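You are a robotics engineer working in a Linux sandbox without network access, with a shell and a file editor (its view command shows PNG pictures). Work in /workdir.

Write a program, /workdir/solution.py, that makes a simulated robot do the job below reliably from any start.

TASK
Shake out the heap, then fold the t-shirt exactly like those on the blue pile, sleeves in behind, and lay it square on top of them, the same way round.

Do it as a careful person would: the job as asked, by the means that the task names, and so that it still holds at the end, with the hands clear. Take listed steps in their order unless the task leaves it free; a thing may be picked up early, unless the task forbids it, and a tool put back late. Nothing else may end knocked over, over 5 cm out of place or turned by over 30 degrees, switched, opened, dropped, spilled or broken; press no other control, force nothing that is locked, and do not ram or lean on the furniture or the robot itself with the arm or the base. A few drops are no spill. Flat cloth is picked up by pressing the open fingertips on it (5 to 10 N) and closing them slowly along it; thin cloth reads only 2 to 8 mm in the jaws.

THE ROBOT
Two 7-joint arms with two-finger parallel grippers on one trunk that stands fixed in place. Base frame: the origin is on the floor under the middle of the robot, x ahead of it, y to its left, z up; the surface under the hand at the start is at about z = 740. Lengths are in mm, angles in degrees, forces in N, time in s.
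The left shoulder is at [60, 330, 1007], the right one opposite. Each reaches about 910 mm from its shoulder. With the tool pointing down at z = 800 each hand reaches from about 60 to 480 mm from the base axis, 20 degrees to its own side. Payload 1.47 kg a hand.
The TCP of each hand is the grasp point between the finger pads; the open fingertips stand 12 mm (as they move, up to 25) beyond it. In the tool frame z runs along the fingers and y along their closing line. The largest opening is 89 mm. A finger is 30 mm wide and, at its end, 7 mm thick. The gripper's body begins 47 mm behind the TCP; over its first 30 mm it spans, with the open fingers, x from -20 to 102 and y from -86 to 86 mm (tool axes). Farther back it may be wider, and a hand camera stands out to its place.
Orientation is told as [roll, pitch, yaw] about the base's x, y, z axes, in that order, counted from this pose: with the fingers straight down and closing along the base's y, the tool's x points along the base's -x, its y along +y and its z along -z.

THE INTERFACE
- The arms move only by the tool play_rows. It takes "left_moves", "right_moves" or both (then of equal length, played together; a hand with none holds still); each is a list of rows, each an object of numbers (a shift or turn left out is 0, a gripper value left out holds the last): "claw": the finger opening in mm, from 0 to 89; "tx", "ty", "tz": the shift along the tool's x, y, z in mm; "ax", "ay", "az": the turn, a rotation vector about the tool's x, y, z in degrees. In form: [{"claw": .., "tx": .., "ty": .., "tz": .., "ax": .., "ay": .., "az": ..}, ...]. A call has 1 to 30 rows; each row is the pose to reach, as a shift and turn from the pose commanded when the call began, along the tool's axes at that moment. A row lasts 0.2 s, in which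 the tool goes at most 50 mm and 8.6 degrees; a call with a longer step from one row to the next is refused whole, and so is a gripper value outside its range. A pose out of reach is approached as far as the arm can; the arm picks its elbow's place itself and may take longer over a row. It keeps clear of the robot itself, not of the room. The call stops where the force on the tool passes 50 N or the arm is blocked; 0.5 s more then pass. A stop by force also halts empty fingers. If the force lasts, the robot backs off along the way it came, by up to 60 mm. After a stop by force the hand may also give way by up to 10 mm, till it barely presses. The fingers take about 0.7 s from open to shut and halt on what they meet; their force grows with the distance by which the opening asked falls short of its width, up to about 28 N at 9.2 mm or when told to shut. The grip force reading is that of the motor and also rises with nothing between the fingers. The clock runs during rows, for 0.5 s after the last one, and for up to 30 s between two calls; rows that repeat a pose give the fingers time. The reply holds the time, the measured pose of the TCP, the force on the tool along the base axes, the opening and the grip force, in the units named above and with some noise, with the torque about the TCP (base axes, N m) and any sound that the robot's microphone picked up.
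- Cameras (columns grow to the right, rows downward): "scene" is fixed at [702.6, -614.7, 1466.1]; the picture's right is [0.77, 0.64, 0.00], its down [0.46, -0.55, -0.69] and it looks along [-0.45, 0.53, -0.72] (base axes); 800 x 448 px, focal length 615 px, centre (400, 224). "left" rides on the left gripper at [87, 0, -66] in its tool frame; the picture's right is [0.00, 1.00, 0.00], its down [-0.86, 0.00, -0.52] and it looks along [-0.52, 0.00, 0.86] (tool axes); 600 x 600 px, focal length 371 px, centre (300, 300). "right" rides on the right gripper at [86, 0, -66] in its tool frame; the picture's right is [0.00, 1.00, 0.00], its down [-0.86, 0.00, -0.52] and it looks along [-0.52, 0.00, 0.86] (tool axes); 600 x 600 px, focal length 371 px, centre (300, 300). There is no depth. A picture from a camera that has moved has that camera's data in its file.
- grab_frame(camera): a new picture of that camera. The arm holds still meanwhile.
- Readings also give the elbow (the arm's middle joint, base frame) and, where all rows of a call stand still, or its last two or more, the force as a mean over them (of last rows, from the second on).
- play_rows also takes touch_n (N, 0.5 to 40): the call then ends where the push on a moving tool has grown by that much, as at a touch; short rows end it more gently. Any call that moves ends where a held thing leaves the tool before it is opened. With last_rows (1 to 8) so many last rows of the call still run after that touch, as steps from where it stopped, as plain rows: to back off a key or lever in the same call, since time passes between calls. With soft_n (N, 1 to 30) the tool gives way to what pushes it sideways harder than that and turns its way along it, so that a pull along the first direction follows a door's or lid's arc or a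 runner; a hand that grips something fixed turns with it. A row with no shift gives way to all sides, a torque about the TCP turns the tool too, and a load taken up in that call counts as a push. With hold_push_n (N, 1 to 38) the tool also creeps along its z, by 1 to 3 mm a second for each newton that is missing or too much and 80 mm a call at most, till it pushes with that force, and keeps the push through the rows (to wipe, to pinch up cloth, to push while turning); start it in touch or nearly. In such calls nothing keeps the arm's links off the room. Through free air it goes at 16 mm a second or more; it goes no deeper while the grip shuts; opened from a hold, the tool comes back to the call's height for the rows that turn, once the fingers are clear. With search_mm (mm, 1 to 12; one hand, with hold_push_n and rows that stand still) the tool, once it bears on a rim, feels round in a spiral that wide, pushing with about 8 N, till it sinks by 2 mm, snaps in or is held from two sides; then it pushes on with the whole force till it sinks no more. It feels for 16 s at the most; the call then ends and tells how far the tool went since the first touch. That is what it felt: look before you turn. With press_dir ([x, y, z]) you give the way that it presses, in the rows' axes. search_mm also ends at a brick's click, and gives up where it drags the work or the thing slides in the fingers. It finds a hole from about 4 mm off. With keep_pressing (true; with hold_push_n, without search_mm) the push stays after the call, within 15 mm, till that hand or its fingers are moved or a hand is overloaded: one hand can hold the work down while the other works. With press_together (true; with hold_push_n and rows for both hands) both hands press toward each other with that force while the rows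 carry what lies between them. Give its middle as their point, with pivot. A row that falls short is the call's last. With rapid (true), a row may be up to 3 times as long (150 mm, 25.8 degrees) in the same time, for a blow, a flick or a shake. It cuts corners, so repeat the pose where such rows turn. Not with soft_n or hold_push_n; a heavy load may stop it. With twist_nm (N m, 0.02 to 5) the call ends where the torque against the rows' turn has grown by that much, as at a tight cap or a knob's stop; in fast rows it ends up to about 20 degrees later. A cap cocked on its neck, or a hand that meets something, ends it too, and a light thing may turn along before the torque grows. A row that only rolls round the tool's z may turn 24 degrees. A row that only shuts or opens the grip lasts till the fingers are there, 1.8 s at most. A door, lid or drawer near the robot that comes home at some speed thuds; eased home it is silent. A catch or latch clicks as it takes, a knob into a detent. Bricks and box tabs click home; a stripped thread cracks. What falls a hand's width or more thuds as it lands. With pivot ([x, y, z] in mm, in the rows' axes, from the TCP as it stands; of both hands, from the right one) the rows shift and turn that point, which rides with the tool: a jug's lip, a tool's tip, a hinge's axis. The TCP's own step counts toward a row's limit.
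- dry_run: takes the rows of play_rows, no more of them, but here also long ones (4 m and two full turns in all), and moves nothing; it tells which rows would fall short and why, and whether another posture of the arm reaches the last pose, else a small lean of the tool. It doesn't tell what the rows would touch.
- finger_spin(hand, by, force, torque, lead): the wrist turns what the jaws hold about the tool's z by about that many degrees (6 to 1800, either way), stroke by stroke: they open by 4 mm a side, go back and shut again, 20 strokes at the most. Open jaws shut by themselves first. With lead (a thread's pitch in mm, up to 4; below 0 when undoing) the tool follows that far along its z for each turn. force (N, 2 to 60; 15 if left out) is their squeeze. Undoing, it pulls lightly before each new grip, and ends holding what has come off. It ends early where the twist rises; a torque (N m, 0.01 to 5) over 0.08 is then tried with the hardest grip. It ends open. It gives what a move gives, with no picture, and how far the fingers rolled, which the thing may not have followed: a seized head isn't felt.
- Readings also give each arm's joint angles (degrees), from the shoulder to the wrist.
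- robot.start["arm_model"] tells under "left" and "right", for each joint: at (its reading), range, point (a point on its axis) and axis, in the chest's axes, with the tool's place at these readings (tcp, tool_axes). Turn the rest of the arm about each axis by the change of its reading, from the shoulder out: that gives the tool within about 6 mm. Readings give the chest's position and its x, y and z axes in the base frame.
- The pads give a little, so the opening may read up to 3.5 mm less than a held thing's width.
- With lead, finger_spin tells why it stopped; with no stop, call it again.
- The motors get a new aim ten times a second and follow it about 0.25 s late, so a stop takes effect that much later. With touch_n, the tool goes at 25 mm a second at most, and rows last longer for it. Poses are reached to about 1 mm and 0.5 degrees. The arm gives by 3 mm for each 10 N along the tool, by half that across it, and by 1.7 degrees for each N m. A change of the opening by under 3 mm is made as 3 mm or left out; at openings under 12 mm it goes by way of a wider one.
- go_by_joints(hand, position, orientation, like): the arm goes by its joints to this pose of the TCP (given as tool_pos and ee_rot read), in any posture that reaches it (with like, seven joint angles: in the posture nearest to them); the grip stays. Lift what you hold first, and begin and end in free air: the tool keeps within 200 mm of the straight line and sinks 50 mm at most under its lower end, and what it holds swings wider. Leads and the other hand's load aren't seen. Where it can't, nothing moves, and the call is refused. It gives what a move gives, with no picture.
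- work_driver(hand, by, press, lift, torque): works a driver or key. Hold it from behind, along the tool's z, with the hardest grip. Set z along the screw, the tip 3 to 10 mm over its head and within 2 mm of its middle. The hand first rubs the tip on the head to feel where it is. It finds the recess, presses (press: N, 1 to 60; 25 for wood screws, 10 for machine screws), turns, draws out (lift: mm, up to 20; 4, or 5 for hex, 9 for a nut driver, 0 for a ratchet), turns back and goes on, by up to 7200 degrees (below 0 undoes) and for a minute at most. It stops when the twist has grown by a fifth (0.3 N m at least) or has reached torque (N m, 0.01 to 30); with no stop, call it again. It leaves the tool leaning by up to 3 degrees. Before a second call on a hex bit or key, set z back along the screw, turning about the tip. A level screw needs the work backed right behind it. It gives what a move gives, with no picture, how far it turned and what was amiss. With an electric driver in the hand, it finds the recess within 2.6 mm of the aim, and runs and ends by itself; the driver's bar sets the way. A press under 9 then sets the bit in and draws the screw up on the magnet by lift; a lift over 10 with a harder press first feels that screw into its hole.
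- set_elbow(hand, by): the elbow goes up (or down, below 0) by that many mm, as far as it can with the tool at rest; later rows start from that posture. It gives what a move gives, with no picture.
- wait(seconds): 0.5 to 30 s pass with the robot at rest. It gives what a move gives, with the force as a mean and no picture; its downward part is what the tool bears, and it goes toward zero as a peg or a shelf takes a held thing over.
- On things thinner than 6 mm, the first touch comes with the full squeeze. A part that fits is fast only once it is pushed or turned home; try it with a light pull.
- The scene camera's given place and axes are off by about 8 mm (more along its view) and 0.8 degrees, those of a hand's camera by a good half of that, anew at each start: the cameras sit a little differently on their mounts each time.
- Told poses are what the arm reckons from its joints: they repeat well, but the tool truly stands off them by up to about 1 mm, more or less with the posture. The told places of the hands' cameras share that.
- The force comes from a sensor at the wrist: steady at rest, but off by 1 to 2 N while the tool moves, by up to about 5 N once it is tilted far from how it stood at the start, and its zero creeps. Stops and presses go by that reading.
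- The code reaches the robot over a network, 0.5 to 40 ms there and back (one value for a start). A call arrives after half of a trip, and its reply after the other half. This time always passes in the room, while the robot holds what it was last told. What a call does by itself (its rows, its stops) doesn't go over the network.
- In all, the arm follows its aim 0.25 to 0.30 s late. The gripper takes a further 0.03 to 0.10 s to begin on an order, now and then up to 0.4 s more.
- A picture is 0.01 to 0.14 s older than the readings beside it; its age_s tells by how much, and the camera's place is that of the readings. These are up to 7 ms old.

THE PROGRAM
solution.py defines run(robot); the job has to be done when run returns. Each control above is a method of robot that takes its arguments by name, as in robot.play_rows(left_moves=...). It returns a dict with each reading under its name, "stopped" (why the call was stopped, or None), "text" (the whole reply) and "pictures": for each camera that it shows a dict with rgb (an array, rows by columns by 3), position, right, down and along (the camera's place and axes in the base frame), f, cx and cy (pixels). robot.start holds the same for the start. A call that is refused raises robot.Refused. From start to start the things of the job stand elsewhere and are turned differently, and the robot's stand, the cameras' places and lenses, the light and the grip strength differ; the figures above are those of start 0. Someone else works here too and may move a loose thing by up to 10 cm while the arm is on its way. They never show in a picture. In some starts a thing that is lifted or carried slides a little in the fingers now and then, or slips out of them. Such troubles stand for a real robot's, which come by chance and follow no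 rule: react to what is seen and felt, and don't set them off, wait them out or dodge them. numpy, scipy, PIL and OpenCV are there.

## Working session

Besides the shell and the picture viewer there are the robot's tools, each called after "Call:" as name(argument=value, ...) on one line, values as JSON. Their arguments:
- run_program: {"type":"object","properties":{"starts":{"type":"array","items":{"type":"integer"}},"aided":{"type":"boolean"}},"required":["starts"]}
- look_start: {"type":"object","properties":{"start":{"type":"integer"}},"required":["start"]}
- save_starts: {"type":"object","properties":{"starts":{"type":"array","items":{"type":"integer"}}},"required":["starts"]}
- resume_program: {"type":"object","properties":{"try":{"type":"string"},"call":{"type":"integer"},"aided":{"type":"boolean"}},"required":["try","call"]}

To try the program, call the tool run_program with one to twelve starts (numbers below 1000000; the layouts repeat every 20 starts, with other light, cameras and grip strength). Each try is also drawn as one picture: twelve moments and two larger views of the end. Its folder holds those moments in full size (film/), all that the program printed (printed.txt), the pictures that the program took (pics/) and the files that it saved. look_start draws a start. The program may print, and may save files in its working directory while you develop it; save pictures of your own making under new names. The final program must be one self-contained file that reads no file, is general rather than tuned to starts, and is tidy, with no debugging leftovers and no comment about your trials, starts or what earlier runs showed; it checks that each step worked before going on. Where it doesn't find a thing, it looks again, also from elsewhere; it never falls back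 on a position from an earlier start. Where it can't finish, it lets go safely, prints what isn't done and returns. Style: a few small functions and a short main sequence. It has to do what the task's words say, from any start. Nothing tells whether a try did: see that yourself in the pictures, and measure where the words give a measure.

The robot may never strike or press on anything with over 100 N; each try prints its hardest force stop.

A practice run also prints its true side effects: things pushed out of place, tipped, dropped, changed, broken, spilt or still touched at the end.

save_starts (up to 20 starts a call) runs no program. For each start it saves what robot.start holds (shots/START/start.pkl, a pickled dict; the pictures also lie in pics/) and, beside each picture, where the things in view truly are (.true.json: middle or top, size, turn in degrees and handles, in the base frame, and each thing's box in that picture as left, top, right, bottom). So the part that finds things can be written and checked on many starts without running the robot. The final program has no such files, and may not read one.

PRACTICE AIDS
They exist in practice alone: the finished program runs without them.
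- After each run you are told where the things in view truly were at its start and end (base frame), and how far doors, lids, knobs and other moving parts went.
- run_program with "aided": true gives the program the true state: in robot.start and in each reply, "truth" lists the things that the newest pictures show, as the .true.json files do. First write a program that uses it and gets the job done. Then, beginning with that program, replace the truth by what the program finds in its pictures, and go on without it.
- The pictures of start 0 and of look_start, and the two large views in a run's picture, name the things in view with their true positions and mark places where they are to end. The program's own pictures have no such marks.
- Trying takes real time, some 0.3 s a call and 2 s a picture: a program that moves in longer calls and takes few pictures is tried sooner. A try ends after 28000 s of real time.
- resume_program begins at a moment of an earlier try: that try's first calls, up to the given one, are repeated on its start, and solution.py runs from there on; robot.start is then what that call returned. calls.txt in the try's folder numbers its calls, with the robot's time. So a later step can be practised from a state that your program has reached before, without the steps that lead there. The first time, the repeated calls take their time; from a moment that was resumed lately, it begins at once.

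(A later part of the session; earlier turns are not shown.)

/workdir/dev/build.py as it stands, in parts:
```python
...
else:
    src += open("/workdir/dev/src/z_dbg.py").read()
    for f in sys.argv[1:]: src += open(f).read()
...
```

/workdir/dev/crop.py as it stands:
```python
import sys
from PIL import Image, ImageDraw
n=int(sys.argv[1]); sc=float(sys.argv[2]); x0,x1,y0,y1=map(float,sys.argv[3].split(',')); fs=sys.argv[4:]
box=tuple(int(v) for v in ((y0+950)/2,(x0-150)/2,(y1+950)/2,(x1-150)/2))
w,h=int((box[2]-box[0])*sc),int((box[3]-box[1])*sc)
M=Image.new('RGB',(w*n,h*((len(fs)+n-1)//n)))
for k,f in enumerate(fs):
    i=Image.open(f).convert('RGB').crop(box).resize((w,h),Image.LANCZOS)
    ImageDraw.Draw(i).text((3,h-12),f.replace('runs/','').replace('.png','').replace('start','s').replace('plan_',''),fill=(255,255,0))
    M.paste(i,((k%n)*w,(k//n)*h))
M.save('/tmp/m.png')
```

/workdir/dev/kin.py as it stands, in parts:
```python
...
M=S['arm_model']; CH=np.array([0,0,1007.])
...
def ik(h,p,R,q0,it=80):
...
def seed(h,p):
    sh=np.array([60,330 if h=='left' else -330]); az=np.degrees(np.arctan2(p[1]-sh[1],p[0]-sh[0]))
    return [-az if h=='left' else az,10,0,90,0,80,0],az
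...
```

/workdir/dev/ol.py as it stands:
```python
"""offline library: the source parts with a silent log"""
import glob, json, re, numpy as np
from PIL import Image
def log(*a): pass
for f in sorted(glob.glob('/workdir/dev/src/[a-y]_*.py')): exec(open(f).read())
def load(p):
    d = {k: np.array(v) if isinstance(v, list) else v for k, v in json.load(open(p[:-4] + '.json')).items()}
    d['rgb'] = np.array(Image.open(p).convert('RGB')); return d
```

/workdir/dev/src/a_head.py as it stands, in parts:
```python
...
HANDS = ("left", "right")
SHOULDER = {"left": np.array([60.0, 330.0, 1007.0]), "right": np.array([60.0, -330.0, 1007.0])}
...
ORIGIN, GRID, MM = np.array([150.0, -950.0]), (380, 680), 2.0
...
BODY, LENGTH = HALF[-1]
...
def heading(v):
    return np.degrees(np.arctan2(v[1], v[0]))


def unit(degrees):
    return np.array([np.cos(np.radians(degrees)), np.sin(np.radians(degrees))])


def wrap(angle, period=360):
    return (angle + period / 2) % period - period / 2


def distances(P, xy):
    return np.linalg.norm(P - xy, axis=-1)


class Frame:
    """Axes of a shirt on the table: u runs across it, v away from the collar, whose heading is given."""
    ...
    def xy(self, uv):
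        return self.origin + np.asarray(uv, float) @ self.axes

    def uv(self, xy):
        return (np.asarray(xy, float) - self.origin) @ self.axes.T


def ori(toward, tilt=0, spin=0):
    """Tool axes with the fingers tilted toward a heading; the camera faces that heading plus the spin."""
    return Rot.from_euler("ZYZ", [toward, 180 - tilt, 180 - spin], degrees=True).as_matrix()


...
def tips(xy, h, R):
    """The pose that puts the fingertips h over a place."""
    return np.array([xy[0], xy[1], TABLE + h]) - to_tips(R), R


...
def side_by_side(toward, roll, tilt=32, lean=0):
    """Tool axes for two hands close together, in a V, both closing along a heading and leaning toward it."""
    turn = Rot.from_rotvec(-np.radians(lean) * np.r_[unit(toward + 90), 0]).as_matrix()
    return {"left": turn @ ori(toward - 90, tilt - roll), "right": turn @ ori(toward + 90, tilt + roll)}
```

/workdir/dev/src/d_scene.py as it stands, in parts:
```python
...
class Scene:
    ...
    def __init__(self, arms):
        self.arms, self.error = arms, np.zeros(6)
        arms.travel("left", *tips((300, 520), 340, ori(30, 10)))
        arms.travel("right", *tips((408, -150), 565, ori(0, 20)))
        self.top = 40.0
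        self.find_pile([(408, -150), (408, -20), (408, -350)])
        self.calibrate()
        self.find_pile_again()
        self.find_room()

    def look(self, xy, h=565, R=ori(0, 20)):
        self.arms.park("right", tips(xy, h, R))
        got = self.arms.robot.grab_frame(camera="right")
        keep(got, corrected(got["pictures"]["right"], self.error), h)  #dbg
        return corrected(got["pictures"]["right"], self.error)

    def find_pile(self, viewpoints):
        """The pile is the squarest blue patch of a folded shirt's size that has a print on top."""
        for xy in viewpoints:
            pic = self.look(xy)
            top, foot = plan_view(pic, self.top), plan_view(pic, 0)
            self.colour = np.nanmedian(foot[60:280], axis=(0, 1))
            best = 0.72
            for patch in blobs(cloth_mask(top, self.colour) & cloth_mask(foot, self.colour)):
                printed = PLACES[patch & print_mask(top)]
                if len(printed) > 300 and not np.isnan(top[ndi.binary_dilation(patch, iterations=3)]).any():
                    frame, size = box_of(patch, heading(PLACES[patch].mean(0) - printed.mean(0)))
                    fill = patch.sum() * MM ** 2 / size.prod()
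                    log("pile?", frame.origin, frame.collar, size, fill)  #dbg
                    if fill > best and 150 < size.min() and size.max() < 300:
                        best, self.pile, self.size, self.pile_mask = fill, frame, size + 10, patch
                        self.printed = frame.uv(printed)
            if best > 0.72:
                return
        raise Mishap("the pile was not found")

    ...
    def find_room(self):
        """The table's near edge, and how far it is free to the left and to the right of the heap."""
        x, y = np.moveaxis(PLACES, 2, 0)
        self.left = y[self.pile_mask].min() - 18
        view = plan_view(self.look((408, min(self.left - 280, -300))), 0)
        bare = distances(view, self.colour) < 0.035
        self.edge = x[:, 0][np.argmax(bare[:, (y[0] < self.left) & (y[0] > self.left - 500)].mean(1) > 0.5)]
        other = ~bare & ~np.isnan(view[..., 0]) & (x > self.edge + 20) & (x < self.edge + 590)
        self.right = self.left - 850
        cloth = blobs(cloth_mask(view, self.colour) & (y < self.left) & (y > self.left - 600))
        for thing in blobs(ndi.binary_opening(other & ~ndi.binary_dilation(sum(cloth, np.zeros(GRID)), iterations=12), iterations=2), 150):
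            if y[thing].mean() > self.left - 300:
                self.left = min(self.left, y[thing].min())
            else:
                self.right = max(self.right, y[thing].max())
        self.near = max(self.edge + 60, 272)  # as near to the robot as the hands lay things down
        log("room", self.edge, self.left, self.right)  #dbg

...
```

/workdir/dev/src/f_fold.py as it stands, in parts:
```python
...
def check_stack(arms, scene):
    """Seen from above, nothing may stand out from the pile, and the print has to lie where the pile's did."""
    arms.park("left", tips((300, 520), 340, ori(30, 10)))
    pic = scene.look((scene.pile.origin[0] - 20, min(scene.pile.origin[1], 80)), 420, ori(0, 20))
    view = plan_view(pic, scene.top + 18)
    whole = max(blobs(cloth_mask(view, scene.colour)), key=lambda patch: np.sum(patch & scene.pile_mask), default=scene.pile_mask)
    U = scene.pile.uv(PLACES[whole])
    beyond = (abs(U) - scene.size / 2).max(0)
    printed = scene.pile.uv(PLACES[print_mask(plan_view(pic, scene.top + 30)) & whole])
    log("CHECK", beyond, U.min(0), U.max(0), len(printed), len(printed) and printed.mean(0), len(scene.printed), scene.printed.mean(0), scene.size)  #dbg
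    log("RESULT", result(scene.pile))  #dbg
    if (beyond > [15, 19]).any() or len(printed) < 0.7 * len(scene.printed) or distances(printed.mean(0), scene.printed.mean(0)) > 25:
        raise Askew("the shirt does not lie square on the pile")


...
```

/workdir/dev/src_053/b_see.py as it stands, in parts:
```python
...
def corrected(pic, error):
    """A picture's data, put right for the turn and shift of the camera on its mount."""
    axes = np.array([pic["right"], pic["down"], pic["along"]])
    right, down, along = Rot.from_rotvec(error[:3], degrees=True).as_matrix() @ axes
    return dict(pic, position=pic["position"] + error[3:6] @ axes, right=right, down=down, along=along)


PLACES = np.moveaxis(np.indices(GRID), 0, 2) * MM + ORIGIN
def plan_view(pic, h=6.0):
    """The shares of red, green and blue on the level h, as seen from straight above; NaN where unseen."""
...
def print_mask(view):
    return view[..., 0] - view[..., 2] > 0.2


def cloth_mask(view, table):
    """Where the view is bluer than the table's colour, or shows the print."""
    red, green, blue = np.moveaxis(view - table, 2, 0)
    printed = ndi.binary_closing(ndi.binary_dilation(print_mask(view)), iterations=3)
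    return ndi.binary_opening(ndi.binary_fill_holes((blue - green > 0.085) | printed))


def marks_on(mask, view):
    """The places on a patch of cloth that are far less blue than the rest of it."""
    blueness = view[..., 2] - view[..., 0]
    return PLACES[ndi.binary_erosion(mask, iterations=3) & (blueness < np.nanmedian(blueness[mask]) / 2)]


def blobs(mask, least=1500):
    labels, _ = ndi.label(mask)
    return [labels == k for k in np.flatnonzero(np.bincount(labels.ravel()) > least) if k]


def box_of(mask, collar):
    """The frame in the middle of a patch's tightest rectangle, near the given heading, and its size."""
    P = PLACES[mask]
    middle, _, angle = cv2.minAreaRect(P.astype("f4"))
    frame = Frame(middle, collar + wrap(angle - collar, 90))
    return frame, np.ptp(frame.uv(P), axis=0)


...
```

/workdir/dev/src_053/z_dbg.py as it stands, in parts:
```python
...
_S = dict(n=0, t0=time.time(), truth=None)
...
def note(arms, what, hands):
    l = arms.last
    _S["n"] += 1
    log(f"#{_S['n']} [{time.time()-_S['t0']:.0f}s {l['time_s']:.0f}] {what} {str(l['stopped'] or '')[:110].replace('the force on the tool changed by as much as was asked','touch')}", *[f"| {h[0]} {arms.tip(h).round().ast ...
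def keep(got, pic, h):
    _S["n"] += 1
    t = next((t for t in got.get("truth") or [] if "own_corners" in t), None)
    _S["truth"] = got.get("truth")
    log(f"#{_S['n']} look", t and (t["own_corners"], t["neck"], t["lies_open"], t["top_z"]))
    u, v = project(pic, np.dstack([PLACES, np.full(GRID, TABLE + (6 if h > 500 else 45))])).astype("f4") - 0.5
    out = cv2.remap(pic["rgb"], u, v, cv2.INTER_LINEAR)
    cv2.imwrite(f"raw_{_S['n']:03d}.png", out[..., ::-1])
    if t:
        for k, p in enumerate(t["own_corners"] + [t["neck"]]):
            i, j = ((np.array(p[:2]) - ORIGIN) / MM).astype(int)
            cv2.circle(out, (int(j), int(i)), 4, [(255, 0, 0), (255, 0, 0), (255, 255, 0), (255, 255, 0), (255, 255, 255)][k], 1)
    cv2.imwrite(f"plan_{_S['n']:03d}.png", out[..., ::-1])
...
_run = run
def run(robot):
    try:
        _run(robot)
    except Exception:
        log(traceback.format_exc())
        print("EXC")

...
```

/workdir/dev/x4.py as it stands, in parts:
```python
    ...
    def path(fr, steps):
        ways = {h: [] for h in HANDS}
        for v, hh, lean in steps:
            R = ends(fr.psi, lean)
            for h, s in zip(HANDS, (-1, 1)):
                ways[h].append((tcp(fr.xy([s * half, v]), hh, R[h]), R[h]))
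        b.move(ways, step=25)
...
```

View /tmp/m.png

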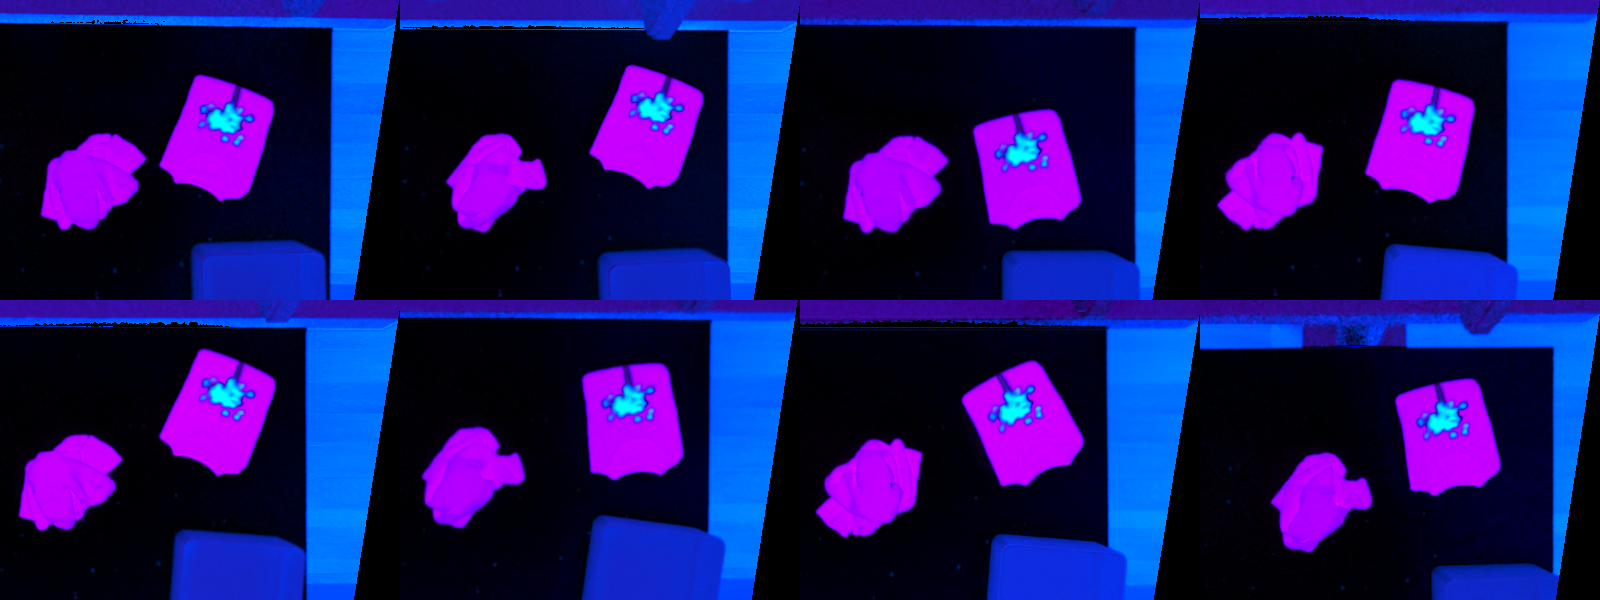

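```bash
cd /workdir; python3 - <<'EOF'
def sub(f, a, b, n=1):
    p='/workdir/dev/src/'+f; s=open(p).read(); assert s.count(a)==n, (f, a, s.count(a)); open(p,'w').write(s.replace(a,b))
sub('b_see.py', '''    return view[..., 0] - view[..., 2] > 0.2


def cloth_mask(view, table):
    """Where the view is bluer than the table's colour, or shows the print."""
    red, green, blue = np.moveaxis(view - table, 2, 0)
    printed = ndi.binary_closing(ndi.binary_dilation(print_mask(view)), iterations=3)
    return ndi.binary_opening(ndi.binary_fill_holes((blue - green > 0.085) | printed))
''', '''    return view[..., 0] - view[..., 2] > 0.25


def cloth_mask(view):
    """Where a view, in which the table is grey, is blue or shows the print."""
    printed = ndi.binary_closing(ndi.binary_dilation(print_mask(view), iterations=3), iterations=3)
    return ndi.binary_opening(ndi.binary_fill_holes((view[..., 2] - view[..., 1] > 0.085) | printed))
''')
sub('d_scene.py', '''        got = self.arms.robot.grab_frame(camera="right")
        keep(got, corrected(got["pictures"]["right"], self.error), h)  #dbg
        return corrected(got["pictures"]["right"], self.error)
''', '''        pic = corrected(self.arms.robot.grab_frame(camera="right")["pictures"]["right"], self.error)
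        if self.colour is None:
            self.colour = 3 * np.nanmedian(plan_view(pic)[60:280], axis=(0, 1))
        keep(pic, h)  #dbg
        return dict(pic, rgb=pic["rgb"] / self.colour)
''')
sub('d_scene.py', '''    def look(self, xy, h=565, R=ori(0, 20)):
''', '''    def look(self, xy, h=565, R=ori(0, 20)):
        """A picture from over a place, with its colours so balanced that the table is grey."""
''')
sub('d_scene.py', "self.arms, self.error = arms, np.zeros(6)\n", "self.arms, self.error, self.colour, self.top = arms, np.zeros(6), None, 40.0\n")
sub('d_scene.py', "        self.top = 40.0\n", "")
sub('d_scene.py', "            self.colour = np.nanmedian(foot[60:280], axis=(0, 1))\n", "")
sub('d_scene.py', "cloth_mask(top, self.colour) & cloth_mask(foot, self.colour)", "cloth_mask(top) & cloth_mask(foot)")
sub('d_scene.py', "distances(view, self.colour)", "distances(view, 1 / 3)")
sub('d_scene.py', "cloth_mask(view, self.colour)", "cloth_mask(view)", 2)
sub('f_fold.py', "cloth_mask(view, scene.colour)", "cloth_mask(view)")
sub('z_dbg.py', "def keep(got, pic, h):\n", "def keep(pic, h):\n    got = _S['got']\n")
sub('z_dbg.py', "    try:\n        _run(robot)\n", "    grab = robot.grab_frame\n    def spy(**k):\n        _S['got'] = grab(**k); return _S['got']\n    robot.grab_frame = spy\n    try:\n        _run(robot)\n")
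sub('z_dbg.py', "j{l[h+'_joint angles'][6]:.0f}", "j{[round(q) for q in l[h+'_joint angles']]}")
EOF
cat > /tmp/t1.py <<'EOF'
import sys; sys.path.insert(0,'/workdir/dev')
from ol import *
for d in sorted(glob.glob('/workdir/runs/0[345]*_start*')):
    ps = sorted(glob.glob(d+'/pics/005_right.png'))
    if not ps: continue
    pic = load(ps[0])
    colour = 3 * np.nanmedian(plan_view(pic)[60:280], axis=(0, 1)); pic['rgb']=pic['rgb']/colour
    top, foot = plan_view(pic, 40), plan_view(pic, 0)
    out=[]
    for patch in blobs(cloth_mask(top) & cloth_mask(foot)):
        printed = PLACES[patch & print_mask(top)]
        frame, size = box_of(patch, 0)
        if len(printed)>100: out.append((len(printed), size.round().tolist(), round(float(patch.sum()*4/size.prod()),2), frame.uv(printed).mean(0).round().tolist()))
    print(d[-11:], out, int(print_mask(top).sum()))
EOF
python3 /tmp/t1.py
```

```text
031_start20 [(564, [178.0, 218.0], 0.9, [3.0, 37.0])] 564
031_start21 [(581, [180.0, 221.0], 0.89, [3.0, 38.0])] 592
031_start22 [(574, [174.0, 216.0], 0.88, [4.0, 36.0])] 574
031_start23 [(516, [173.0, 214.0], 0.9, [3.0, 35.0])] 516
031_start24 [(589, [174.0, 215.0], 0.88, [4.0, 36.0])] 589
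031_start25 [(596, [176.0, 218.0], 0.87, [4.0, 35.0])] 596
031_start26 [(565, [175.0, 217.0], 0.89, [6.0, 36.0])] 565
031_start27 [(551, [175.0, 218.0], 0.89, [7.0, 36.0])] 553
031_start28 [(534, [174.0, 216.0], 0.88, [6.0, 36.0])] 534
031_start29 [(602, [178.0, 221.0], 0.88, [4.0, 36.0])] 602
031_start30 [(580, [179.0, 222.0], 0.88, [6.0, 36.0])] 580
031_start31 [(588, [177.0, 219.0], 0.89, [4.0, 36.0])] 589
032_start32 [(597, [176.0, 220.0], 0.91, [4.0, 37.0])] 606
032_start33 [(601, [176.0, 220.0], 0.87, [6.0, 36.0])] 601
032_start34 [(571, [173.0, 214.0], 0.89, [3.0, 37.0])] 576
032_start35 [(502, [172.0, 215.0], 0.88, [6.0, 35.0])] 502
032_start36 [(552, [180.0, 220.0], 0.9, [2.0, 37.0])] 552
032_start37 [(538, [176.0, 217.0], 0.9, [5.0, 36.0])] 538
032_start38 [(583, [177.0, 218.0], 0.87, [4.0, 36.0])] 583
032_start39 [(547, [175.0, 217.0], 0.89, [5.0, 37.0])] 547
032_start40 [(544, [179.0, 220.0], 0.9, [3.0, 38.0])] 544
032_start42 [(550, [174.0, 216.0], 0.89, [6.0, 36.0])] 550
032_start46 [(573, [175.0, 217.0], 0.89, [4.0, 37.0])] 573
032_start47 [(573, [174.0, 218.0], 0.89, [6.0, 36.0])] 573
046_start48 [(555, [177.0, 219.0], 0.88, [3.0, 37.0])] 555
046_start49 [(550, [176.0, 217.0], 0.88, [5.0, 35.0])] 550
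046_start50 [(535, [174.0, 217.0], 0.88, [5.0, 36.0])] 535
046_start51 [(572, [179.0, 221.0], 0.88, [3.0, 36.0])] 572
046_start52 [(581, [178.0, 222.0], 0.89, [4.0, 38.0])] 588
046_start53 [(590, [174.0, 217.0], 0.88, [8.0, 35.0])] 590
046_start54 [(582, [176.0, 217.0], 0.89, [3.0, 37.0])] 582
046_start55 [(560, [174.0, 217.0], 0.89, [5.0, 36.0])] 560
046_start56 [(540, [178.0, 218.0], 0.9, [3.0, 37.0])] 540
046_start57 [(544, [176.0, 217.0], 0.9, [3.0, 37.0])] 544
046_start58 [(558, [172.0, 214.0], 0.87, [6.0, 35.0])] 558
046_start59 [(594, [179.0, 221.0], 0.89, [3.0, 37.0])] 594
054_start60 [(571, [178.0, 219.0], 0.9, [3.0, 38.0])] 578
054_start61 [(565, [176.0, 218.0], 0.89, [2.0, 37.0])] 565
054_start62 [(548, [177.0, 220.0], 0.88, [5.0, 37.0])] 548
054_start63 [(552, [176.0, 217.0], 0.9, [5.0, 36.0])] 552
054_start64 [(586, [175.0, 216.0], 0.88, [5.0, 36.0])] 587
054_start65 [(562, [173.0, 215.0], 0.87, [4.0, 35.0])] 562
054_start66 [(574, [175.0, 217.0], 0.89, [6.0, 36.0])] 575
054_start67 [(585, [178.0, 222.0], 0.89, [6.0, 37.0])] 587
054_start68 [(581, [176.0, 220.0], 0.89, [6.0, 37.0])] 584
054_start69 [(608, [179.0, 222.0], 0.88, [4.0, 36.0])] 608
054_start73 [(602, [176.0, 218.0], 0.87, [4.0, 36.0])] 604
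054_start78 [(563, [174.0, 215.0], 0.87, [4.0, 35.0])] 563
```

```bash
cd /workdir; cat > /tmp/ds.py <<'EOF'
import sys, pickle; sys.path.insert(0,'/workdir/dev')
from ol import *
D=[]
for d in sorted(glob.glob('/workdir/runs/0[345][126]_start*')+glob.glob('/workdir/runs/054_start*')):
    try: L=open(d+'/log.txt').read().splitlines()
    except: continue
    last=None; prev='heap'; room=None
    for l in L:
        if l.startswith('room'): room=[float(x) for x in l.split()[1:4]]
        m=re.match(r'#(\d+) look (\[.*)',l)
        if m: last=(int(m[1]),eval(m[2]))
        if room and last and (l.startswith('STATE') or l.startswith('side -1')):
            try: rgb=np.array(Image.open(f'{d}/raw_{last[0]:03d}.png')).astype('f4')+1
            except: continue
            rgb=cv2.GaussianBlur(rgb,(0,0),0.5); tot=rgb.sum(2,keepdims=True); v=rgb/np.where(tot>45,tot,np.nan)
            c=np.nanmedian(v[60:280],axis=(0,1)); v=v/c; v/=v.sum(2,keepdims=True)
            ps=blobs(cloth_mask(v)&(PLACES[...,0]>room[0]-20)&(PLACES[...,1]>room[2]+10)&(PLACES[...,1]<room[1]+10))
            if ps:
                mask=max(ps,key=np.sum)
                D.append(dict(f=f'{d}/plan_{last[0]:03d}.png',mask=np.packbits(mask),marks=marks_on(mask,v),C=np.array(last[1][0])[:,:2],neck=np.array(last[1][1][:2]),prev=prev,act=l.split()[1]))
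            prev=l.split()[1]; last=None
pickle.dump(D,open('/tmp/ds.pkl','wb')); print(len(D))
EOF
python3 /tmp/ds.py; cat > /tmp/t3.py <<'EOF'
import sys, pickle; sys.path.insert(0,'/workdir/dev')
from ol import *
D=pickle.load(open('/tmp/ds.pkl','rb'))
rows=[]
for s in D:
    mask=np.unpackbits(s['mask'])[:GRID[0]*GRID[1]].reshape(GRID).astype(bool); P=PLACES[mask]
    cands={}
    for down in range(0, 360, 10):
        a, b = (P[(P @ unit(down + side)).argmax()] for side in (45, -45))
        half = np.linalg.norm(a - b) / 2
        frame = Frame((a + b) / 2, heading(a - b) + 90)
        u, v = frame.uv(P).T
        inside = np.sum((v > -150) & (v < 5) & (abs(u) < BODY + 5)) * MM ** 2
        overlap = inside / (2 * BODY * 150 + np.sum(v > -150) * MM ** 2 - inside)
        C=s['C'][:2]; err=min(max(distances(a,C[0]),distances(b,C[1])),max(distances(a,C[1]),distances(b,C[0])))
        key=round(frame.collar/45)%8
        if 0.75*BODY<half<1.15*BODY and overlap>max(0.78,cands.get(key,(0,))[0]): cands[key]=(round(overlap,2),round(wrap(frame.collar)),round(half),round(err))
    if cands: rows.append((s['f'][14:].replace('_start','s').replace('plan_','')[:-4],s['prev'],s['act'],len(P)*4//1000,sorted(cands.values(),reverse=True)[:3]))
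for r in rows:
    if r[4][0][0]<0.93 or r[4][0][3]>55: print(*[str(x).replace('np.float64','') for x in r])
print(sum(r[4][0][0]>=0.93 and r[4][0][3]<=55 for r in rows))
EOF
python3 /tmp/t3.py
```

```text
534
031s20/031 None string 44 [((0.78), -171, 161, 250)]
031s20/043 string string 57 [((0.87), -170, 173, 303), ((0.82), 14, 141, 265)]
031s20/062 string hem 98 [((0.97), 110, 158, 205), ((0.85), 118, 128, 206), ((0.83), -5, 164, 327)]
031s20/067 hem mishap 98 [((0.97), 109, 159, 205), ((0.85), 118, 127, 206), ((0.83), -6, 165, 325)]
031s20/072 mishap mishap 98 [((0.97), 110, 158, 205), ((0.84), 118, 127, 206), ((0.83), -5, 166, 326)]
031s20/077 mishap mishap 98 [((0.97), 110, 158, 205), ((0.84), 118, 127, 206), ((0.83), -5, 165, 327)]
031s20/082 mishap mishap 98 [((0.97), 110, 158, 205), ((0.85), 120, 128, 205), ((0.83), -5, 164, 326)]
031s20/087 mishap mishap 98 [((0.97), 110, 158, 205), ((0.85), 118, 127, 206), ((0.83), -5, 165, 326)]
031s20/092 mishap mishap 98 [((0.97), 110, 158, 205), ((0.85), 117, 128, 206), ((0.83), -5, 165, 327)]
031s20/097 mishap mishap 98 [((0.97), 110, 158, 205), ((0.86), 119, 129, 205), ((0.83), -5, 164, 326)]
031s20/102 mishap mishap 98 [((0.97), 110, 158, 205), ((0.86), 118, 129, 206), ((0.83), -5, 164, 327)]
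031s20/107 mishap mishap 97 [((0.97), 109, 159, 205), ((0.86), 121, 128, 204), ((0.82), 8, 167, 268)]
031s20/112 mishap mishap 97 [((0.97), 110, 158, 205), ((0.92), 115, 142, 206), ((0.83), -5, 164, 327)]
031s20/117 mishap mishap 98 [((0.97), 109, 160, 205), ((0.84), 118, 127, 206), ((0.84), -5, 166, 327)]
031s20/122 mishap mishap 97 [((0.97), 110, 158, 205), ((0.86), 118, 129, 206), ((0.83), -5, 164, 327)]
031s20/127 mishap mishap 97 [((0.97), 110, 158, 205), ((0.85), 118, 127, 206), ((0.83), -5, 165, 326)]
031s20/132 mishap mishap 98 [((0.97), 110, 158, 205), ((0.84), 118, 127, 206), ((0.83), -6, 166, 325)]
031s20/137 mishap mishap 98 [((0.97), 110, 158, 205), ((0.85), 118, 128, 206), ((0.83), -5, 164, 326)]
031s20/142 mishap mishap 97 [((0.97), 110, 158, 205), ((0.91), 115, 142, 206), ((0.83), -5, 165, 326)]
031s20/147 mishap mishap 98 [((0.97), 110, 158, 205), ((0.84), 118, 127, 206), ((0.83), -5, 164, 326)]
031s20/152 mishap mishap 98 [((0.97), 109, 159, 205), ((0.84), 118, 127, 206), ((0.83), -5, 165, 326)]
031s20/157 mishap mishap 97 [((0.97), 110, 158, 205), ((0.84), 118, 127, 206), ((0.83), -5, 164, 326)]
031s20/162 mishap mishap 97 [((0.97), 110, 158, 205), ((0.86), 119, 129, 205), ((0.82), 8, 167, 268)]
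031s21/100 hem string 51 [((0.79), -166, 160, 289)]
031s21/273 restretch -1 106 [((0.82), 24, 156, 425), ((0.81), 13, 134, 417), ((0.8), -95, 160, 313)]
031s21/284 -1 -1 100 [((0.79), -95, 160, 311)]
031s22/062 string stretch 77 [((0.86), 177, 153, 305)]
031s22/180 string stretch 76 [((0.87), -159, 145, 292), ((0.81), 118, 142, 15)]
031s23/051 string stretch 85 [((0.81), -160, 153, 303)]
031s23/103 restretch -1 103 [((0.82), 21, 156, 406)]
031s23/114 -1 -1 97 [((0.84), 94, 175, 349)]
031s24/117 string stretch 81 [((0.78), -157, 155, 289)]
031s24/201 string stretch 74 [((0.84), 123, 141, 11), ((0.82), -156, 128, 284)]
031s24/239 restretch hem 129 [((0.85), -37, 158, 327), ((0.84), -100, 132, 34), ((0.82), -170, 169, 295)]
031s24/338 string stretch 76 [((0.88), -159, 140, 291), ((0.85), 116, 143, 11)]
031s25/050 string stretch 94 [((0.78), -160, 157, 299)]
031s25/117 string stretch 83 [((0.81), -160, 150, 276)]
031s25/170 restretch -1 97 [((0.84), 92, 173, 347), ((0.79), 13, 127, 410)]
031s26/031 None string 45 [((0.79), -170, 165, 205)]
031s26/063 string stretch 78 [((0.88), 163, 161, 322)]
031s26/200 string stretch 74 [((0.87), -166, 145, 293), ((0.81), 121, 137, 13)]
031s26/237 hem hem 130 [((0.9), 105, 130, 22), ((0.84), 31, 167, 336), ((0.82), -171, 183, 360)]
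031s27/105 restretch -1 103 [((0.84), 19, 134, 418), ((0.81), 97, 172, 347), ((0.79), 26, 155, 418)]
031s28/092 hem string 48 [((0.8), -15, 172, 284)]
031s28/156 stretch -1 105 [((0.88), 20, 140, 408), ((0.83), 25, 155, 408), ((0.82), 104, 174, 341)]
031s28/166 -1 -1 96 [((0.82), -92, 171, 315)]
031s29/050 string stretch 100 [((0.78), -158, 157, 317)]
031s29/103 restretch -1 101 [((0.83), 16, 130, 416), ((0.79), 98, 171, 340)]
031s30/080 hem string 54 [((0.84), -167, 165, 335)]
031s30/111 string stretch 74 [((0.9), 158, 169, 337), ((0.9), 156, 174, 350), ((0.78), 0, 180, 417)]
031s30/129 stretch hem 80 [((0.89), 169, 167, 320), ((0.89), 3, 172, 367), ((0.78), -99, 126, 36)]
031s30/147 hem hem 123 [((0.89), -81, 121, 37), ((0.85), -161, 165, 322), ((0.81), 0, 176, 350)]
031s30/166 hem restretch 74 [((0.81), 157, 155, 303)]
031s30/179 restretch string 59 [((0.81), -7, 181, 206)]
031s30/198 string stretch 76 [((0.83), -148, 162, 319)]
031s30/264 restretch -1 105 [((0.87), 22, 155, 422), ((0.86), 23, 157, 422), ((0.83), 102, 162, 322)]
031s30/274 -1 -1 98 [((0.86), 88, 183, 371), ((0.8), -180, 122, 57)]
031s31/152 stretch -1 106 [((0.86), 20, 127, 417), ((0.82), 100, 176, 347), ((0.81), 27, 150, 417)]
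031s31/163 -1 -1 97 [((0.81), 93, 181, 359), ((0.8), -93, 179, 342)]
032s32/061 string stretch 77 [((0.9), 154, 144, 319), ((0.82), 161, 158, 319), ((0.81), -134, 146, 56)]
032s32/174 stretch -1 106 [((0.83), 104, 168, 339), ((0.83), 17, 137, 417), ((0.81), 114, 157, 303)]
032s32/185 -1 -1 97 [((0.84), 97, 180, 362)]
032s33/062 string stretch 73 [((0.85), 146, 161, 334)]
032s33/081 stretch hem 124 [((0.91), -170, 144, 58), ((0.86), -78, 171, 339), ((0.85), 121, 125, 272)]
032s33/111 string stretch 61 [((0.85), -142, 164, 330)]
032s34/062 string stretch 71 [((0.83), 166, 142, 283), ((0.8), -135, 141, 91), ((0.79), 142, 159, 364)]
032s34/113 string stretch 68 [((0.78), -126, 141, 401)]
032s34/131 stretch restretch 118 [((0.92), 165, 130, 19), ((0.91), -5, 151, 369), ((0.85), 84, 168, 340)]
032s34/211 hem -1 96 [((0.88), 94, 163, 322), ((0.82), 10, 126, 380), ((0.79), 180, 122, 38)]
032s34/222 -1 -1 93 [((0.89), 90, 170, 337), ((0.78), 180, 122, 38)]
032s35/051 string stretch 82 [((0.78), -164, 155, 289)]
032s35/146 stretch -1 111 [((0.89), 17, 127, 398), ((0.82), 99, 176, 351), ((0.8), 28, 142, 398)]
032s36/051 string stretch 65 [((0.82), 142, 131, 21)]
032s36/095 string string 44 [((0.82), -168, 154, 249)]
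032s36/108 string string 48 [((0.86), -8, 152, 244), ((0.8), -177, 132, 200)]
032s37/115 restretch -1 109 [((0.91), 25, 123, 396), ((0.83), 14, 151, 370), ((0.81), 105, 181, 363)]
032s38/063 string stretch 79 [((0.87), 173, 159, 317)]
032s38/158 stretch -1 115 [((0.91), 21, 135, 420), ((0.84), -179, 121, 35), ((0.82), 102, 175, 354)]
032s38/168 -1 -1 105 [((0.83), -179, 120, 35), ((0.79), -90, 173, 329)]
032s39/051 string stretch 87 [((0.83), -162, 150, 330)]
032s39/205 stretch -1 105 [((0.87), 20, 120, 388), ((0.82), 101, 179, 357)]
032s40/112 string stretch 69 [((0.85), 168, 168, 335)]
032s40/130 stretch restretch 112 [((0.95), -3, 170, 370), ((0.9), -170, 155, 32), ((0.88), -70, 159, 313)]
032s42/062 string stretch 77 [((0.86), 143, 156, 328), ((0.8), -137, 161, 89)]
032s42/110 string stretch 83 [((0.8), 164, 173, 345), ((0.8), -123, 141, 7)]
032s42/156 stretch -1 107 [((0.85), 24, 141, 405), ((0.81), 111, 172, 342), ((0.81), 17, 165, 374)]
032s46/031 None string 46 [((0.8), -164, 166, 221)]
032s46/043 string string 55 [((0.8), -177, 170, 177)]
032s46/061 string stretch 79 [((0.89), 173, 167, 338)]
032s46/155 stretch -1 111 [((0.84), 16, 150, 400), ((0.83), 103, 169, 333), ((0.82), 29, 155, 415)]
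032s46/165 -1 -1 99 [((0.84), 91, 183, 365)]
032s47/049 string stretch 90 [((0.79), -114, 146, 427)]
032s47/161 string stretch 81 [((0.79), -161, 155, 268)]
046s48/032 None string 42 [((0.79), -13, 150, 240)]
046s48/170 string stretch 74 [((0.83), -150, 167, 316)]
046s49/053 string stretch 88 [((0.79), -162, 152, 300)]
046s50/088 stretch restretch 109 [((0.98), 175, 171, 344), ((0.97), 86, 147, 18), ((0.83), -99, 178, 366)]
046s51/033 None string 43 [((0.8), -170, 158, 257)]
046s51/058 string string 47 [((0.78), -23, 155, 164)]
046s51/071 string string 55 [((0.78), 9, 154, 203)]
046s52/044 string string 63 [((0.81), 168, 130, 199)]
046s52/065 string stretch 80 [((0.87), 167, 166, 330)]
046s53/066 string stretch 92 [((0.79), -116, 157, 155)]
046s53/087 stretch restretch 115 [((0.88), 2, 170, 335), ((0.87), -164, 171, 336), ((0.86), -71, 121, 29)]
046s53/161 string stretch 78 [((0.79), -165, 153, 185)]
046s53/166 stretch mishap 78 [((0.79), -165, 153, 185)]
046s54/066 string stretch 80 [((0.84), 178, 162, 325)]
046s54/141 string stretch 78 [((0.8), -156, 158, 292)]
046s55/052 string stretch 86 [((0.78), -164, 154, 280)]
046s56/164 string stretch 92 [((0.79), -164, 154, 293)]
046s58/065 string stretch 80 [((0.84), 172, 164, 327)]
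046s58/086 stretch restretch 98 [((0.97), -89, 156, 299), ((0.92), -166, 136, 21), ((0.86), 82, 162, 386)]
054s60/044 s S 49 [((0.8), -7, 165, 223)]
054s60/062 S R 86 [((0.8), -164, 158, 282)]
054s60/119 T V 114 [((0.87), 107, 158, 438), ((0.78), -173, 176, 355)]
054s60/138 V V 73 [((0.89), 150, 154, 322)]
054s60/157 V V 70 [((0.88), 152, 157, 332)]
054s60/176 V s 72 [((0.87), 160, 131, 272)]
054s60/231 S R 63 [((0.79), 136, 153, 50)]
054s61/045 s S 49 [((0.79), -177, 158, 165), ((0.78), -5, 178, 207)]
054s61/063 S H 57 [((0.87), 156, 143, 18)]
054s61/103 T s 115 [((0.83), 109, 154, 417), ((0.81), -166, 182, 351)]
054s61/133 S H 101 [((0.92), 180, 141, 34), ((0.8), -100, 142, 299)]
054s61/154 H H 125 [((0.87), 11, 121, 15), ((0.86), -73, 174, 336), ((0.84), 72, 165, 327)]
054s61/169 H s 125 [((0.89), 13, 123, 18), ((0.87), -73, 173, 333), ((0.85), 72, 164, 328)]
054s61/200 S R 84 [((0.79), -167, 150, 264)]
054s62/070 S H 78 [((0.91), 147, 147, 333)]
054s62/107 T H 129 [((0.85), -92, 136, 22), ((0.8), 110, 158, 438)]
054s63/118 S H 60 [((0.85), 176, 155, 324)]
054s63/137 H r 123 [((0.84), -6, 180, 357), ((0.84), -142, 155, 265), ((0.82), -91, 125, 10)]
054s63/218 s S 61 [((0.87), -161, 171, 343)]
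054s64/109 T V 110 [((0.88), 109, 157, 433), ((0.78), -167, 172, 348)]
054s64/128 V T 81 [((0.9), 162, 154, 303), ((0.85), 154, 153, 312)]
054s64/148 T H 117 [((0.85), -6, 166, 322)]
054s64/163 H s 117 [((0.88), -5, 166, 320)]
054s64/174 s s 117 [((0.88), -9, 167, 327)]
054s64/205 S R 79 [((0.79), -159, 155, 282)]
054s65/110 T V 110 [((0.86), 111, 158, 434)]
054s65/128 V s 68 [((0.84), 148, 158, 331)]
054s65/177 R H 95 [((0.92), 75, 159, 317), ((0.89), 1, 159, 322), ((0.85), -117, 156, 246)]
054s66/032 s s 42 [((0.8), -171, 153, 202)]
054s66/063 S R 80 [((0.83), 152, 160, 308)]
054s66/082 R T 104 [((0.98), 96, 162, 329), ((0.97), -176, 145, 11), ((0.82), -3, 175, 330)]
054s66/103 T H 111 [((0.98), 0, 155, 319), ((0.97), -93, 149, 6), ((0.84), -177, 178, 361)]
054s66/123 H H 110 [((1.01), -2, 159, 324), ((0.97), -94, 148, 4), ((0.85), -175, 175, 353)]
054s66/144 H H 110 [((1.0), -1, 159, 324), ((0.98), -93, 152, 7), ((0.83), 76, 181, 346)]
054s66/165 H H 106 [((1.0), 0, 161, 327), ((0.98), -95, 152, 7), ((0.87), 86, 183, 331)]
054s66/185 H H 107 [((1.02), -3, 160, 327), ((0.99), -97, 153, 8), ((0.81), -174, 160, 324)]
054s66/205 H H 108 [((1.01), 0, 164, 335), ((0.99), -95, 154, 8), ((0.8), -169, 158, 321)]
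054s66/223 H s 105 [((0.98), 1, 167, 339), ((0.94), -95, 143, 10), ((0.86), 83, 166, 321)]
054s67/032 s S 57 [((0.79), -169, 178, 208)]
054s67/051 S R 103 [((0.78), 124, 171, 166)]
054s68/032 s s 46 [((0.83), -15, 156, 260)]
054s68/063 S R 88 [((0.79), -163, 156, 286)]
054s68/121 T V 118 [((0.85), 100, 159, 410), ((0.82), -97, 121, 25)]
054s68/140 V H 117 [((0.9), 3, 145, 49), ((0.87), 83, 183, 366), ((0.86), 178, 158, 366)]
054s73/101 T H 103 [((0.98), -4, 173, 348), ((0.93), -89, 145, 23), ((0.86), -167, 159, 315)]
054s73/120 H H 103 [((0.96), -2, 182, 359), ((0.91), 96, 180, 360), ((0.85), -93, 125, 39)]
054s73/134 H s 105 [((0.93), -5, 177, 355), ((0.86), -90, 123, 34), ((0.83), -162, 166, 329)]
054s73/164 S R 78 [((0.82), 148, 146, 297)]
054s73/183 R H 90 [((0.98), -90, 144, 285), ((0.96), 95, 158, 316), ((0.93), -3, 152, 316)]
054s78/064 S H 81 [((0.85), 169, 163, 319)]
153
```

```bash
cd /workdir; grep -h UNTW runs/054*/log.txt | head -20; cat > /tmp/t4.py <<'EOF'
import sys; sys.path.insert(0,'/workdir/dev')
import kin
from ol import *
print(kin.M['left']['range'])
for s in range(20):
    T=[t for f in glob.glob(f'/workdir/shots/{s}/pics/*.true.json') for t in json.load(open(f))['things'] if t['name'].startswith('folded')]
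    t=max(T,key=lambda t:t['centre'][2]); pile=Frame(t['centre'][:2],t['yaw']+90)
    roll=np.clip((pile.origin[1]-30)/7,-5,15); out=[]
    for lean in (8,0,-10):
        tools=side_by_side(pile.collar,roll,32,lean); o=[]
        for hand,u in zip(HANDS,(-66,66)):
            p,R=tips(pile.xy([u,110]),68,tools[hand])
            q,e=kin.ik(hand,p,R,kin.seed(hand,p)[0],200)
            o.append((round(np.linalg.norm(p-247*R[:,2]-SHOULDER[hand])),round(q[3]),round(e)))
        out.append(o)
    print(s,pile.origin,round(pile.collar),round(roll),out)
EOF
python3 /tmp/t4.py
```

```text
UNTWIST right [108.1, 32.1, -149.3, 79.8, 31.1, 109.5, -27.3]
UNTWISTED right [-2.1, -23.2, -1.2, 82.6, 0.8, 100.5, -3.1]
UNTWIST left [144.4, 43.8, -153.2, 128.0, 22.9, 83.7, -29.9]
UNTWISTED left [-42.4, -46.2, 29.9, 128.0, 26.9, 85.6, -34.3]
UNTWIST right [114.4, 24.7, -154.7, 79.0, 24.3, 106.0, -30.7]
UNTWISTED right [-10.0, -20.9, -5.4, 80.5, 3.5, 100.9, -14.0]
UNTWIST right [139.2, 27.6, -152.6, 80.5, 17.6, 103.8, -6.7]
UNTWISTED right [15.4, -22.2, -1.4, 81.5, -5.6, 101.0, 12.0]
UNTWIST left [-111.3, 57.6, 142.3, 126.5, -35.7, 93.3, 23.2]
UNTWISTED left [-43.7, -44.3, 26.3, 128.5, 24.3, 84.6, -38.6]
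UNTWIST right [116.9, 34.3, -146.5, 79.5, 30.3, 108.7, -16.4]
UNTWISTED right [15.1, -22.2, -1.4, 81.6, -5.1, 101.0, 11.9]
UNTWIST left [140.7, 45.7, -148.9, 127.2, 26.8, 85.3, -30.0]
UNTWISTED left [-39.2, -46.1, 30.8, 127.6, 26.9, 85.2, -30.3]
[[-175.0, 175.0], [-116.0, 118.0], [-175.0, 175.0], [-3.0, 181.0], [-175.0, 175.0], [-95.0, 178.0], [-175.0, 175.0]]
0 [370.  54.] -23 3 [[(258, 171, 0), (263, 167, 0)], [(292, 163, 0), (264, 168, 0)], [(333, 155, 0), (271, 166, 0)]]
1 [422.  51.] -19 3 [[(295, 162, 0), (279, 165, 0)], [(329, 156, 0), (290, 164, 0)], [(370, 147, 0), (306, 151, 0)]]
2 [400.  73.] 8 6 [[(208, 181, 0), (283, 159, 0)], [(236, 175, 0), (311, 154, 0)], [(272, 167, 0), (346, 149, 0)]]
3 [371. -23.] 15 -5 [[(215, 177, 0), (243, 174, 0)], [(227, 175, 0), (277, 167, 0)], [(246, 169, 0), (319, 158, 0)]]
4 [431. 165.] -14 15 [[(268, 169, 0), (331, 149, 0)], [(304, 162, 0), (340, 148, 0)], [(347, 153, 0), (354, 136, 0)]]
5 [437. 121.] 14 13 [[(235, 176, 0), (351, 144, 0)], [(263, 170, 0), (378, 141, 0)], [(299, 162, 0), (412, 135, 0)]]
6 [351.  76.] 7 7 [[(170, 176, 18), (244, 172, 0)], [(195, 181, 0), (270, 163, 0)], [(229, 176, 0), (303, 157, 0)]]
7 [379.  36.] 29 1 [[(220, 177, 0), (318, 157, 0)], [(222, 177, 0), (350, 150, 0)], [(230, 175, 0), (391, 142, 0)]]
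8 [347.  98.] 1 10 [[(168, 178, 14), (242, 171, 0)], [(199, 181, 0), (262, 166, 0)], [(238, 175, 0), (289, 155, 0)]]
9 [392.  62.] 27 5 [[(217, 179, 0), (334, 152, 0)], [(225, 177, 0), (365, 146, 0)], [(240, 173, 0), (404, 139, 0)]]
10 [406.  41.] 20 2 [[(218, 178, 0), (312, 157, 0)], [(233, 175, 0), (345, 151, 0)], [(256, 168, 0), (385, 143, 0)]]
11 [481.  62.] 13 5 [[(274, 166, 0), (364, 144, 0)], [(302, 160, 0), (396, 139, 0)], [(336, 153, 0), (434, 132, 0)]]
12 [345.  48.] 1 3 [[(173, 170, 0), (223, 177, 0)], [(201, 180, 0), (246, 171, 0)], [(238, 174, 0), (277, 163, 0)]]
13 [468. 146.] 6 15 [[(264, 170, 0), (363, 139, 0)], [(299, 163, 0), (387, 136, 0)], [(341, 154, 0), (418, 132, 0)]]
14 [397. 115.] -21 12 [[(261, 171, 0), (291, 159, 0)], [(296, 163, 0), (294, 158, 0)], [(338, 154, 0), (301, 153, 0)]]
15 [398.  49.] 7 3 [[(210, 180, 0), (272, 164, 0)], [(237, 174, 0), (301, 158, 0)], [(272, 167, 0), (337, 152, 0)]]
16 [392.   6.] -14 -3 [[(261, 169, 0), (246, 173, 0)], [(293, 162, 0), (262, 169, 0)], [(332, 154, 0), (285, 162, 0)]]
17 [372.  12.] -7 -3 [[(219, 178, 0), (230, 176, 0)], [(250, 171, 0), (250, 171, 0)], [(288, 163, 0), (278, 164, 0)]]
18 [430. 110.] 12 11 [[(229, 177, 0), (333, 147, 0)], [(258, 171, 0), (361, 144, 0)], [(294, 163, 0), (395, 138, 0)]]
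19 [436.  58.] -15 4 [[(293, 163, 0), (285, 160, 0)], [(327, 156, 0), (300, 160, 0)], [(369, 147, 0), (322, 149, 0)]]
```

```bash
cd /workdir; grep -h -B13 "MISHAP the fingers" runs/054_start6[14]/log.txt | cut -c1-200 | grep -v look; python3 dev/crop.py 4 1.1 150,850,-750,50 runs/054_start61/plan_154.png runs/054_start64/plan_{128,148}.png runs/054_start60/plan_119.png
```

```text
hem 0.86
STATE H True [[386.0, -179.0], -72, 174]
#155 [1717s 364]  claw40  | r [237, -237, 79] F[-0.4, 0.0, -0.1] w40.3 g0 j133
#156 [1720s 369]  claw40  | l [541, -140, 81] F[0.5, -0.2, 0.0] w40.0 g0 j-80
#157 [1723s 371]   | l [543, -141, 43] F[0.8, -0.3, 0.5] w40.0 g0 j-80 | r [236, -237, 40] F[-0.5, -0.1, 0.2] w40.0 g0 j138
#158 [1732s 373] touch_n stopped in row 2 (left hand): touch; the commanded pose now li | l [542, -140, 1] F[-0.3, -0.1, 1.9] w39.7 g0 j-80
#159 [1789s 384] hold_push_n press_dir claw[26, 0]  | l [544, -142, 2] F[0.9, -1.4, 7.1] w6.4 g4 j-80
#160 [1794s 385] touch_n  | r [236, -237, 35] F[-0.6, -0.1, 0.2] w40.3 g0 j138
#161 [1801s 386] hold_push_n press_dir claw[26, 0]  | r [236, -237, 34] F[-0.2, -0.2, -0.1] w0.0 g22 j138
#162 [1806s 387]  claw0  | l [544, -142, 2] F[1.1, -1.1, 6.9] w6.4 g4 j-80 | r [236, -237, 34] F[-0.5, -0.3, 0.3] w0.0 g21 j138
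#163 [1817s 389]  claw36  | l [543, -142, 1] F[-0.1, -0.1, 3.6] w36.5 g0 j-79 | r [236, -237, 34] F[-0.3, -0.3, 0.1] w36.0 g0 j138
#164 [1821s 390]   | l [541, -140, 84] F[0.3, -0.1, 0.0] w36.5 g0 j-79 | r [236, -237, 125] F[-0.6, 0.0, -0.1] w36.0 g0 j138
MISHAP the fingers did not get hold of the shirt
--
hem 0.86
STATE H True [[225.0, -210.0], -8, 166]
#149 [1654s 360]  claw40  | r [213, -362, 80] F[-0.7, -0.4, 0.1] w39.6 g0 j120
#150 [1656s 363]  claw40  | l [254, -59, 80] F[-0.2, 0.4, -0.1] w39.6 g0 j-35
#151 [1657s 365]   | l [255, -62, 40] F[-0.2, 0.1, 0.1] w39.6 g0 j-34 | r [215, -362, 49] F[-0.6, -0.3, 0.3] w39.6 g0 j135
#152 [1666s 368] touch_n stopped in row 2 (left hand): touch; the commanded pose now li | l [255, -62, 1] F[-0.7, 0.0, 1.9] w39.6 g0 j-32
#153 [1707s 374] hold_push_n press_dir claw[26, 0]  | l [258, -63, 2] F[1.7, 0.0, 6.7] w6.4 g4 j-32
#154 [1712s 375] touch_n  | r [216, -362, 44] F[-0.4, -0.5, 0.4] w39.6 g0 j135
#155 [1720s 376] hold_push_n press_dir claw[26, 0]  | r [216, -362, 43] F[-0.6, -0.3, 0.3] w0.0 g23 j134
#156 [1725s 377]  claw0  | l [258, -63, 2] F[1.5, 0.1, 6.7] w6.4 g3 j-32 | r [216, -362, 43] F[-0.6, -0.3, 0.3] w0.0 g23 j134
#157 [1732s 378]  claw36  | l [258, -63, 3] F[-0.3, 0.0, 0.3] w36.0 g0 j-32 | r [216, -362, 43] F[-0.5, -0.3, 0.3] w36.0 g0 j134
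#158 [1736s 380]   | l [257, -62, 87] F[-0.3, 0.1, -0.2] w36.0 g0 j-34 | r [217, -363, 133] F[-0.7, -0.2, 0.3] w36.0 g0 j137
MISHAP the fingers did not get hold of the shirt
#159 [1737s 381]  claw36  | l [257, -62, 87] F[-0.3, 0.2, -0.2] w36.0 g0 j-34 | r [217, -363, 133] F[-0.6, -0.2, 0.1] w36.0 g0 j137
#160 [1738s 382]   | l [257, -62, 177] F[-0.1, 0.1, -0.4] w36.0 g0 j-35 | r [217, -362, 223] F[-0.5, -0.4, -0.2] w36.0 g0 j140
#161 [1740s 386]  claw89  | l [380, 367, 341] F[-0.2, 0.0, 0.1] w88.8 g0 j-9
#162 [1743s 390]  claw89  | r [400, -233, 565] F[-0.5, -0.5, 0.2] w88.4 g0 j48
STATE s True None
#164 [1747s 393]  claw50  | r [216, -365, 109] F[-0.6, -0.4, -0.2] w49.7 g0 j10
#165 [1748s 394]   | r [218, -365, 71] F[-0.9, -0.2, 0.2] w49.7 g0 j2
#166 [1750s 395] touch_n  | r [218, -365, 39] F[-0.7, -0.4, 0.3] w49.7 g0 j-1
#167 [1752s 397] hold_push_n press_dir claw[36, 22, 0]  | r [219, -365, 36] F[-0.7, -0.1, 0.2] w0.0 g23 j-1
#168 [1753s 398]  claw36  | r [219, -366, 36] F[-0.8, -0.5, 0.2] w36.0 g0 j-1
#169 [1754s 400]   | r [218, -364, 125] F[-0.5, -0.4, 0.1] w36.0 g0 j3
MISHAP the fingers did not get hold of the shirt
```

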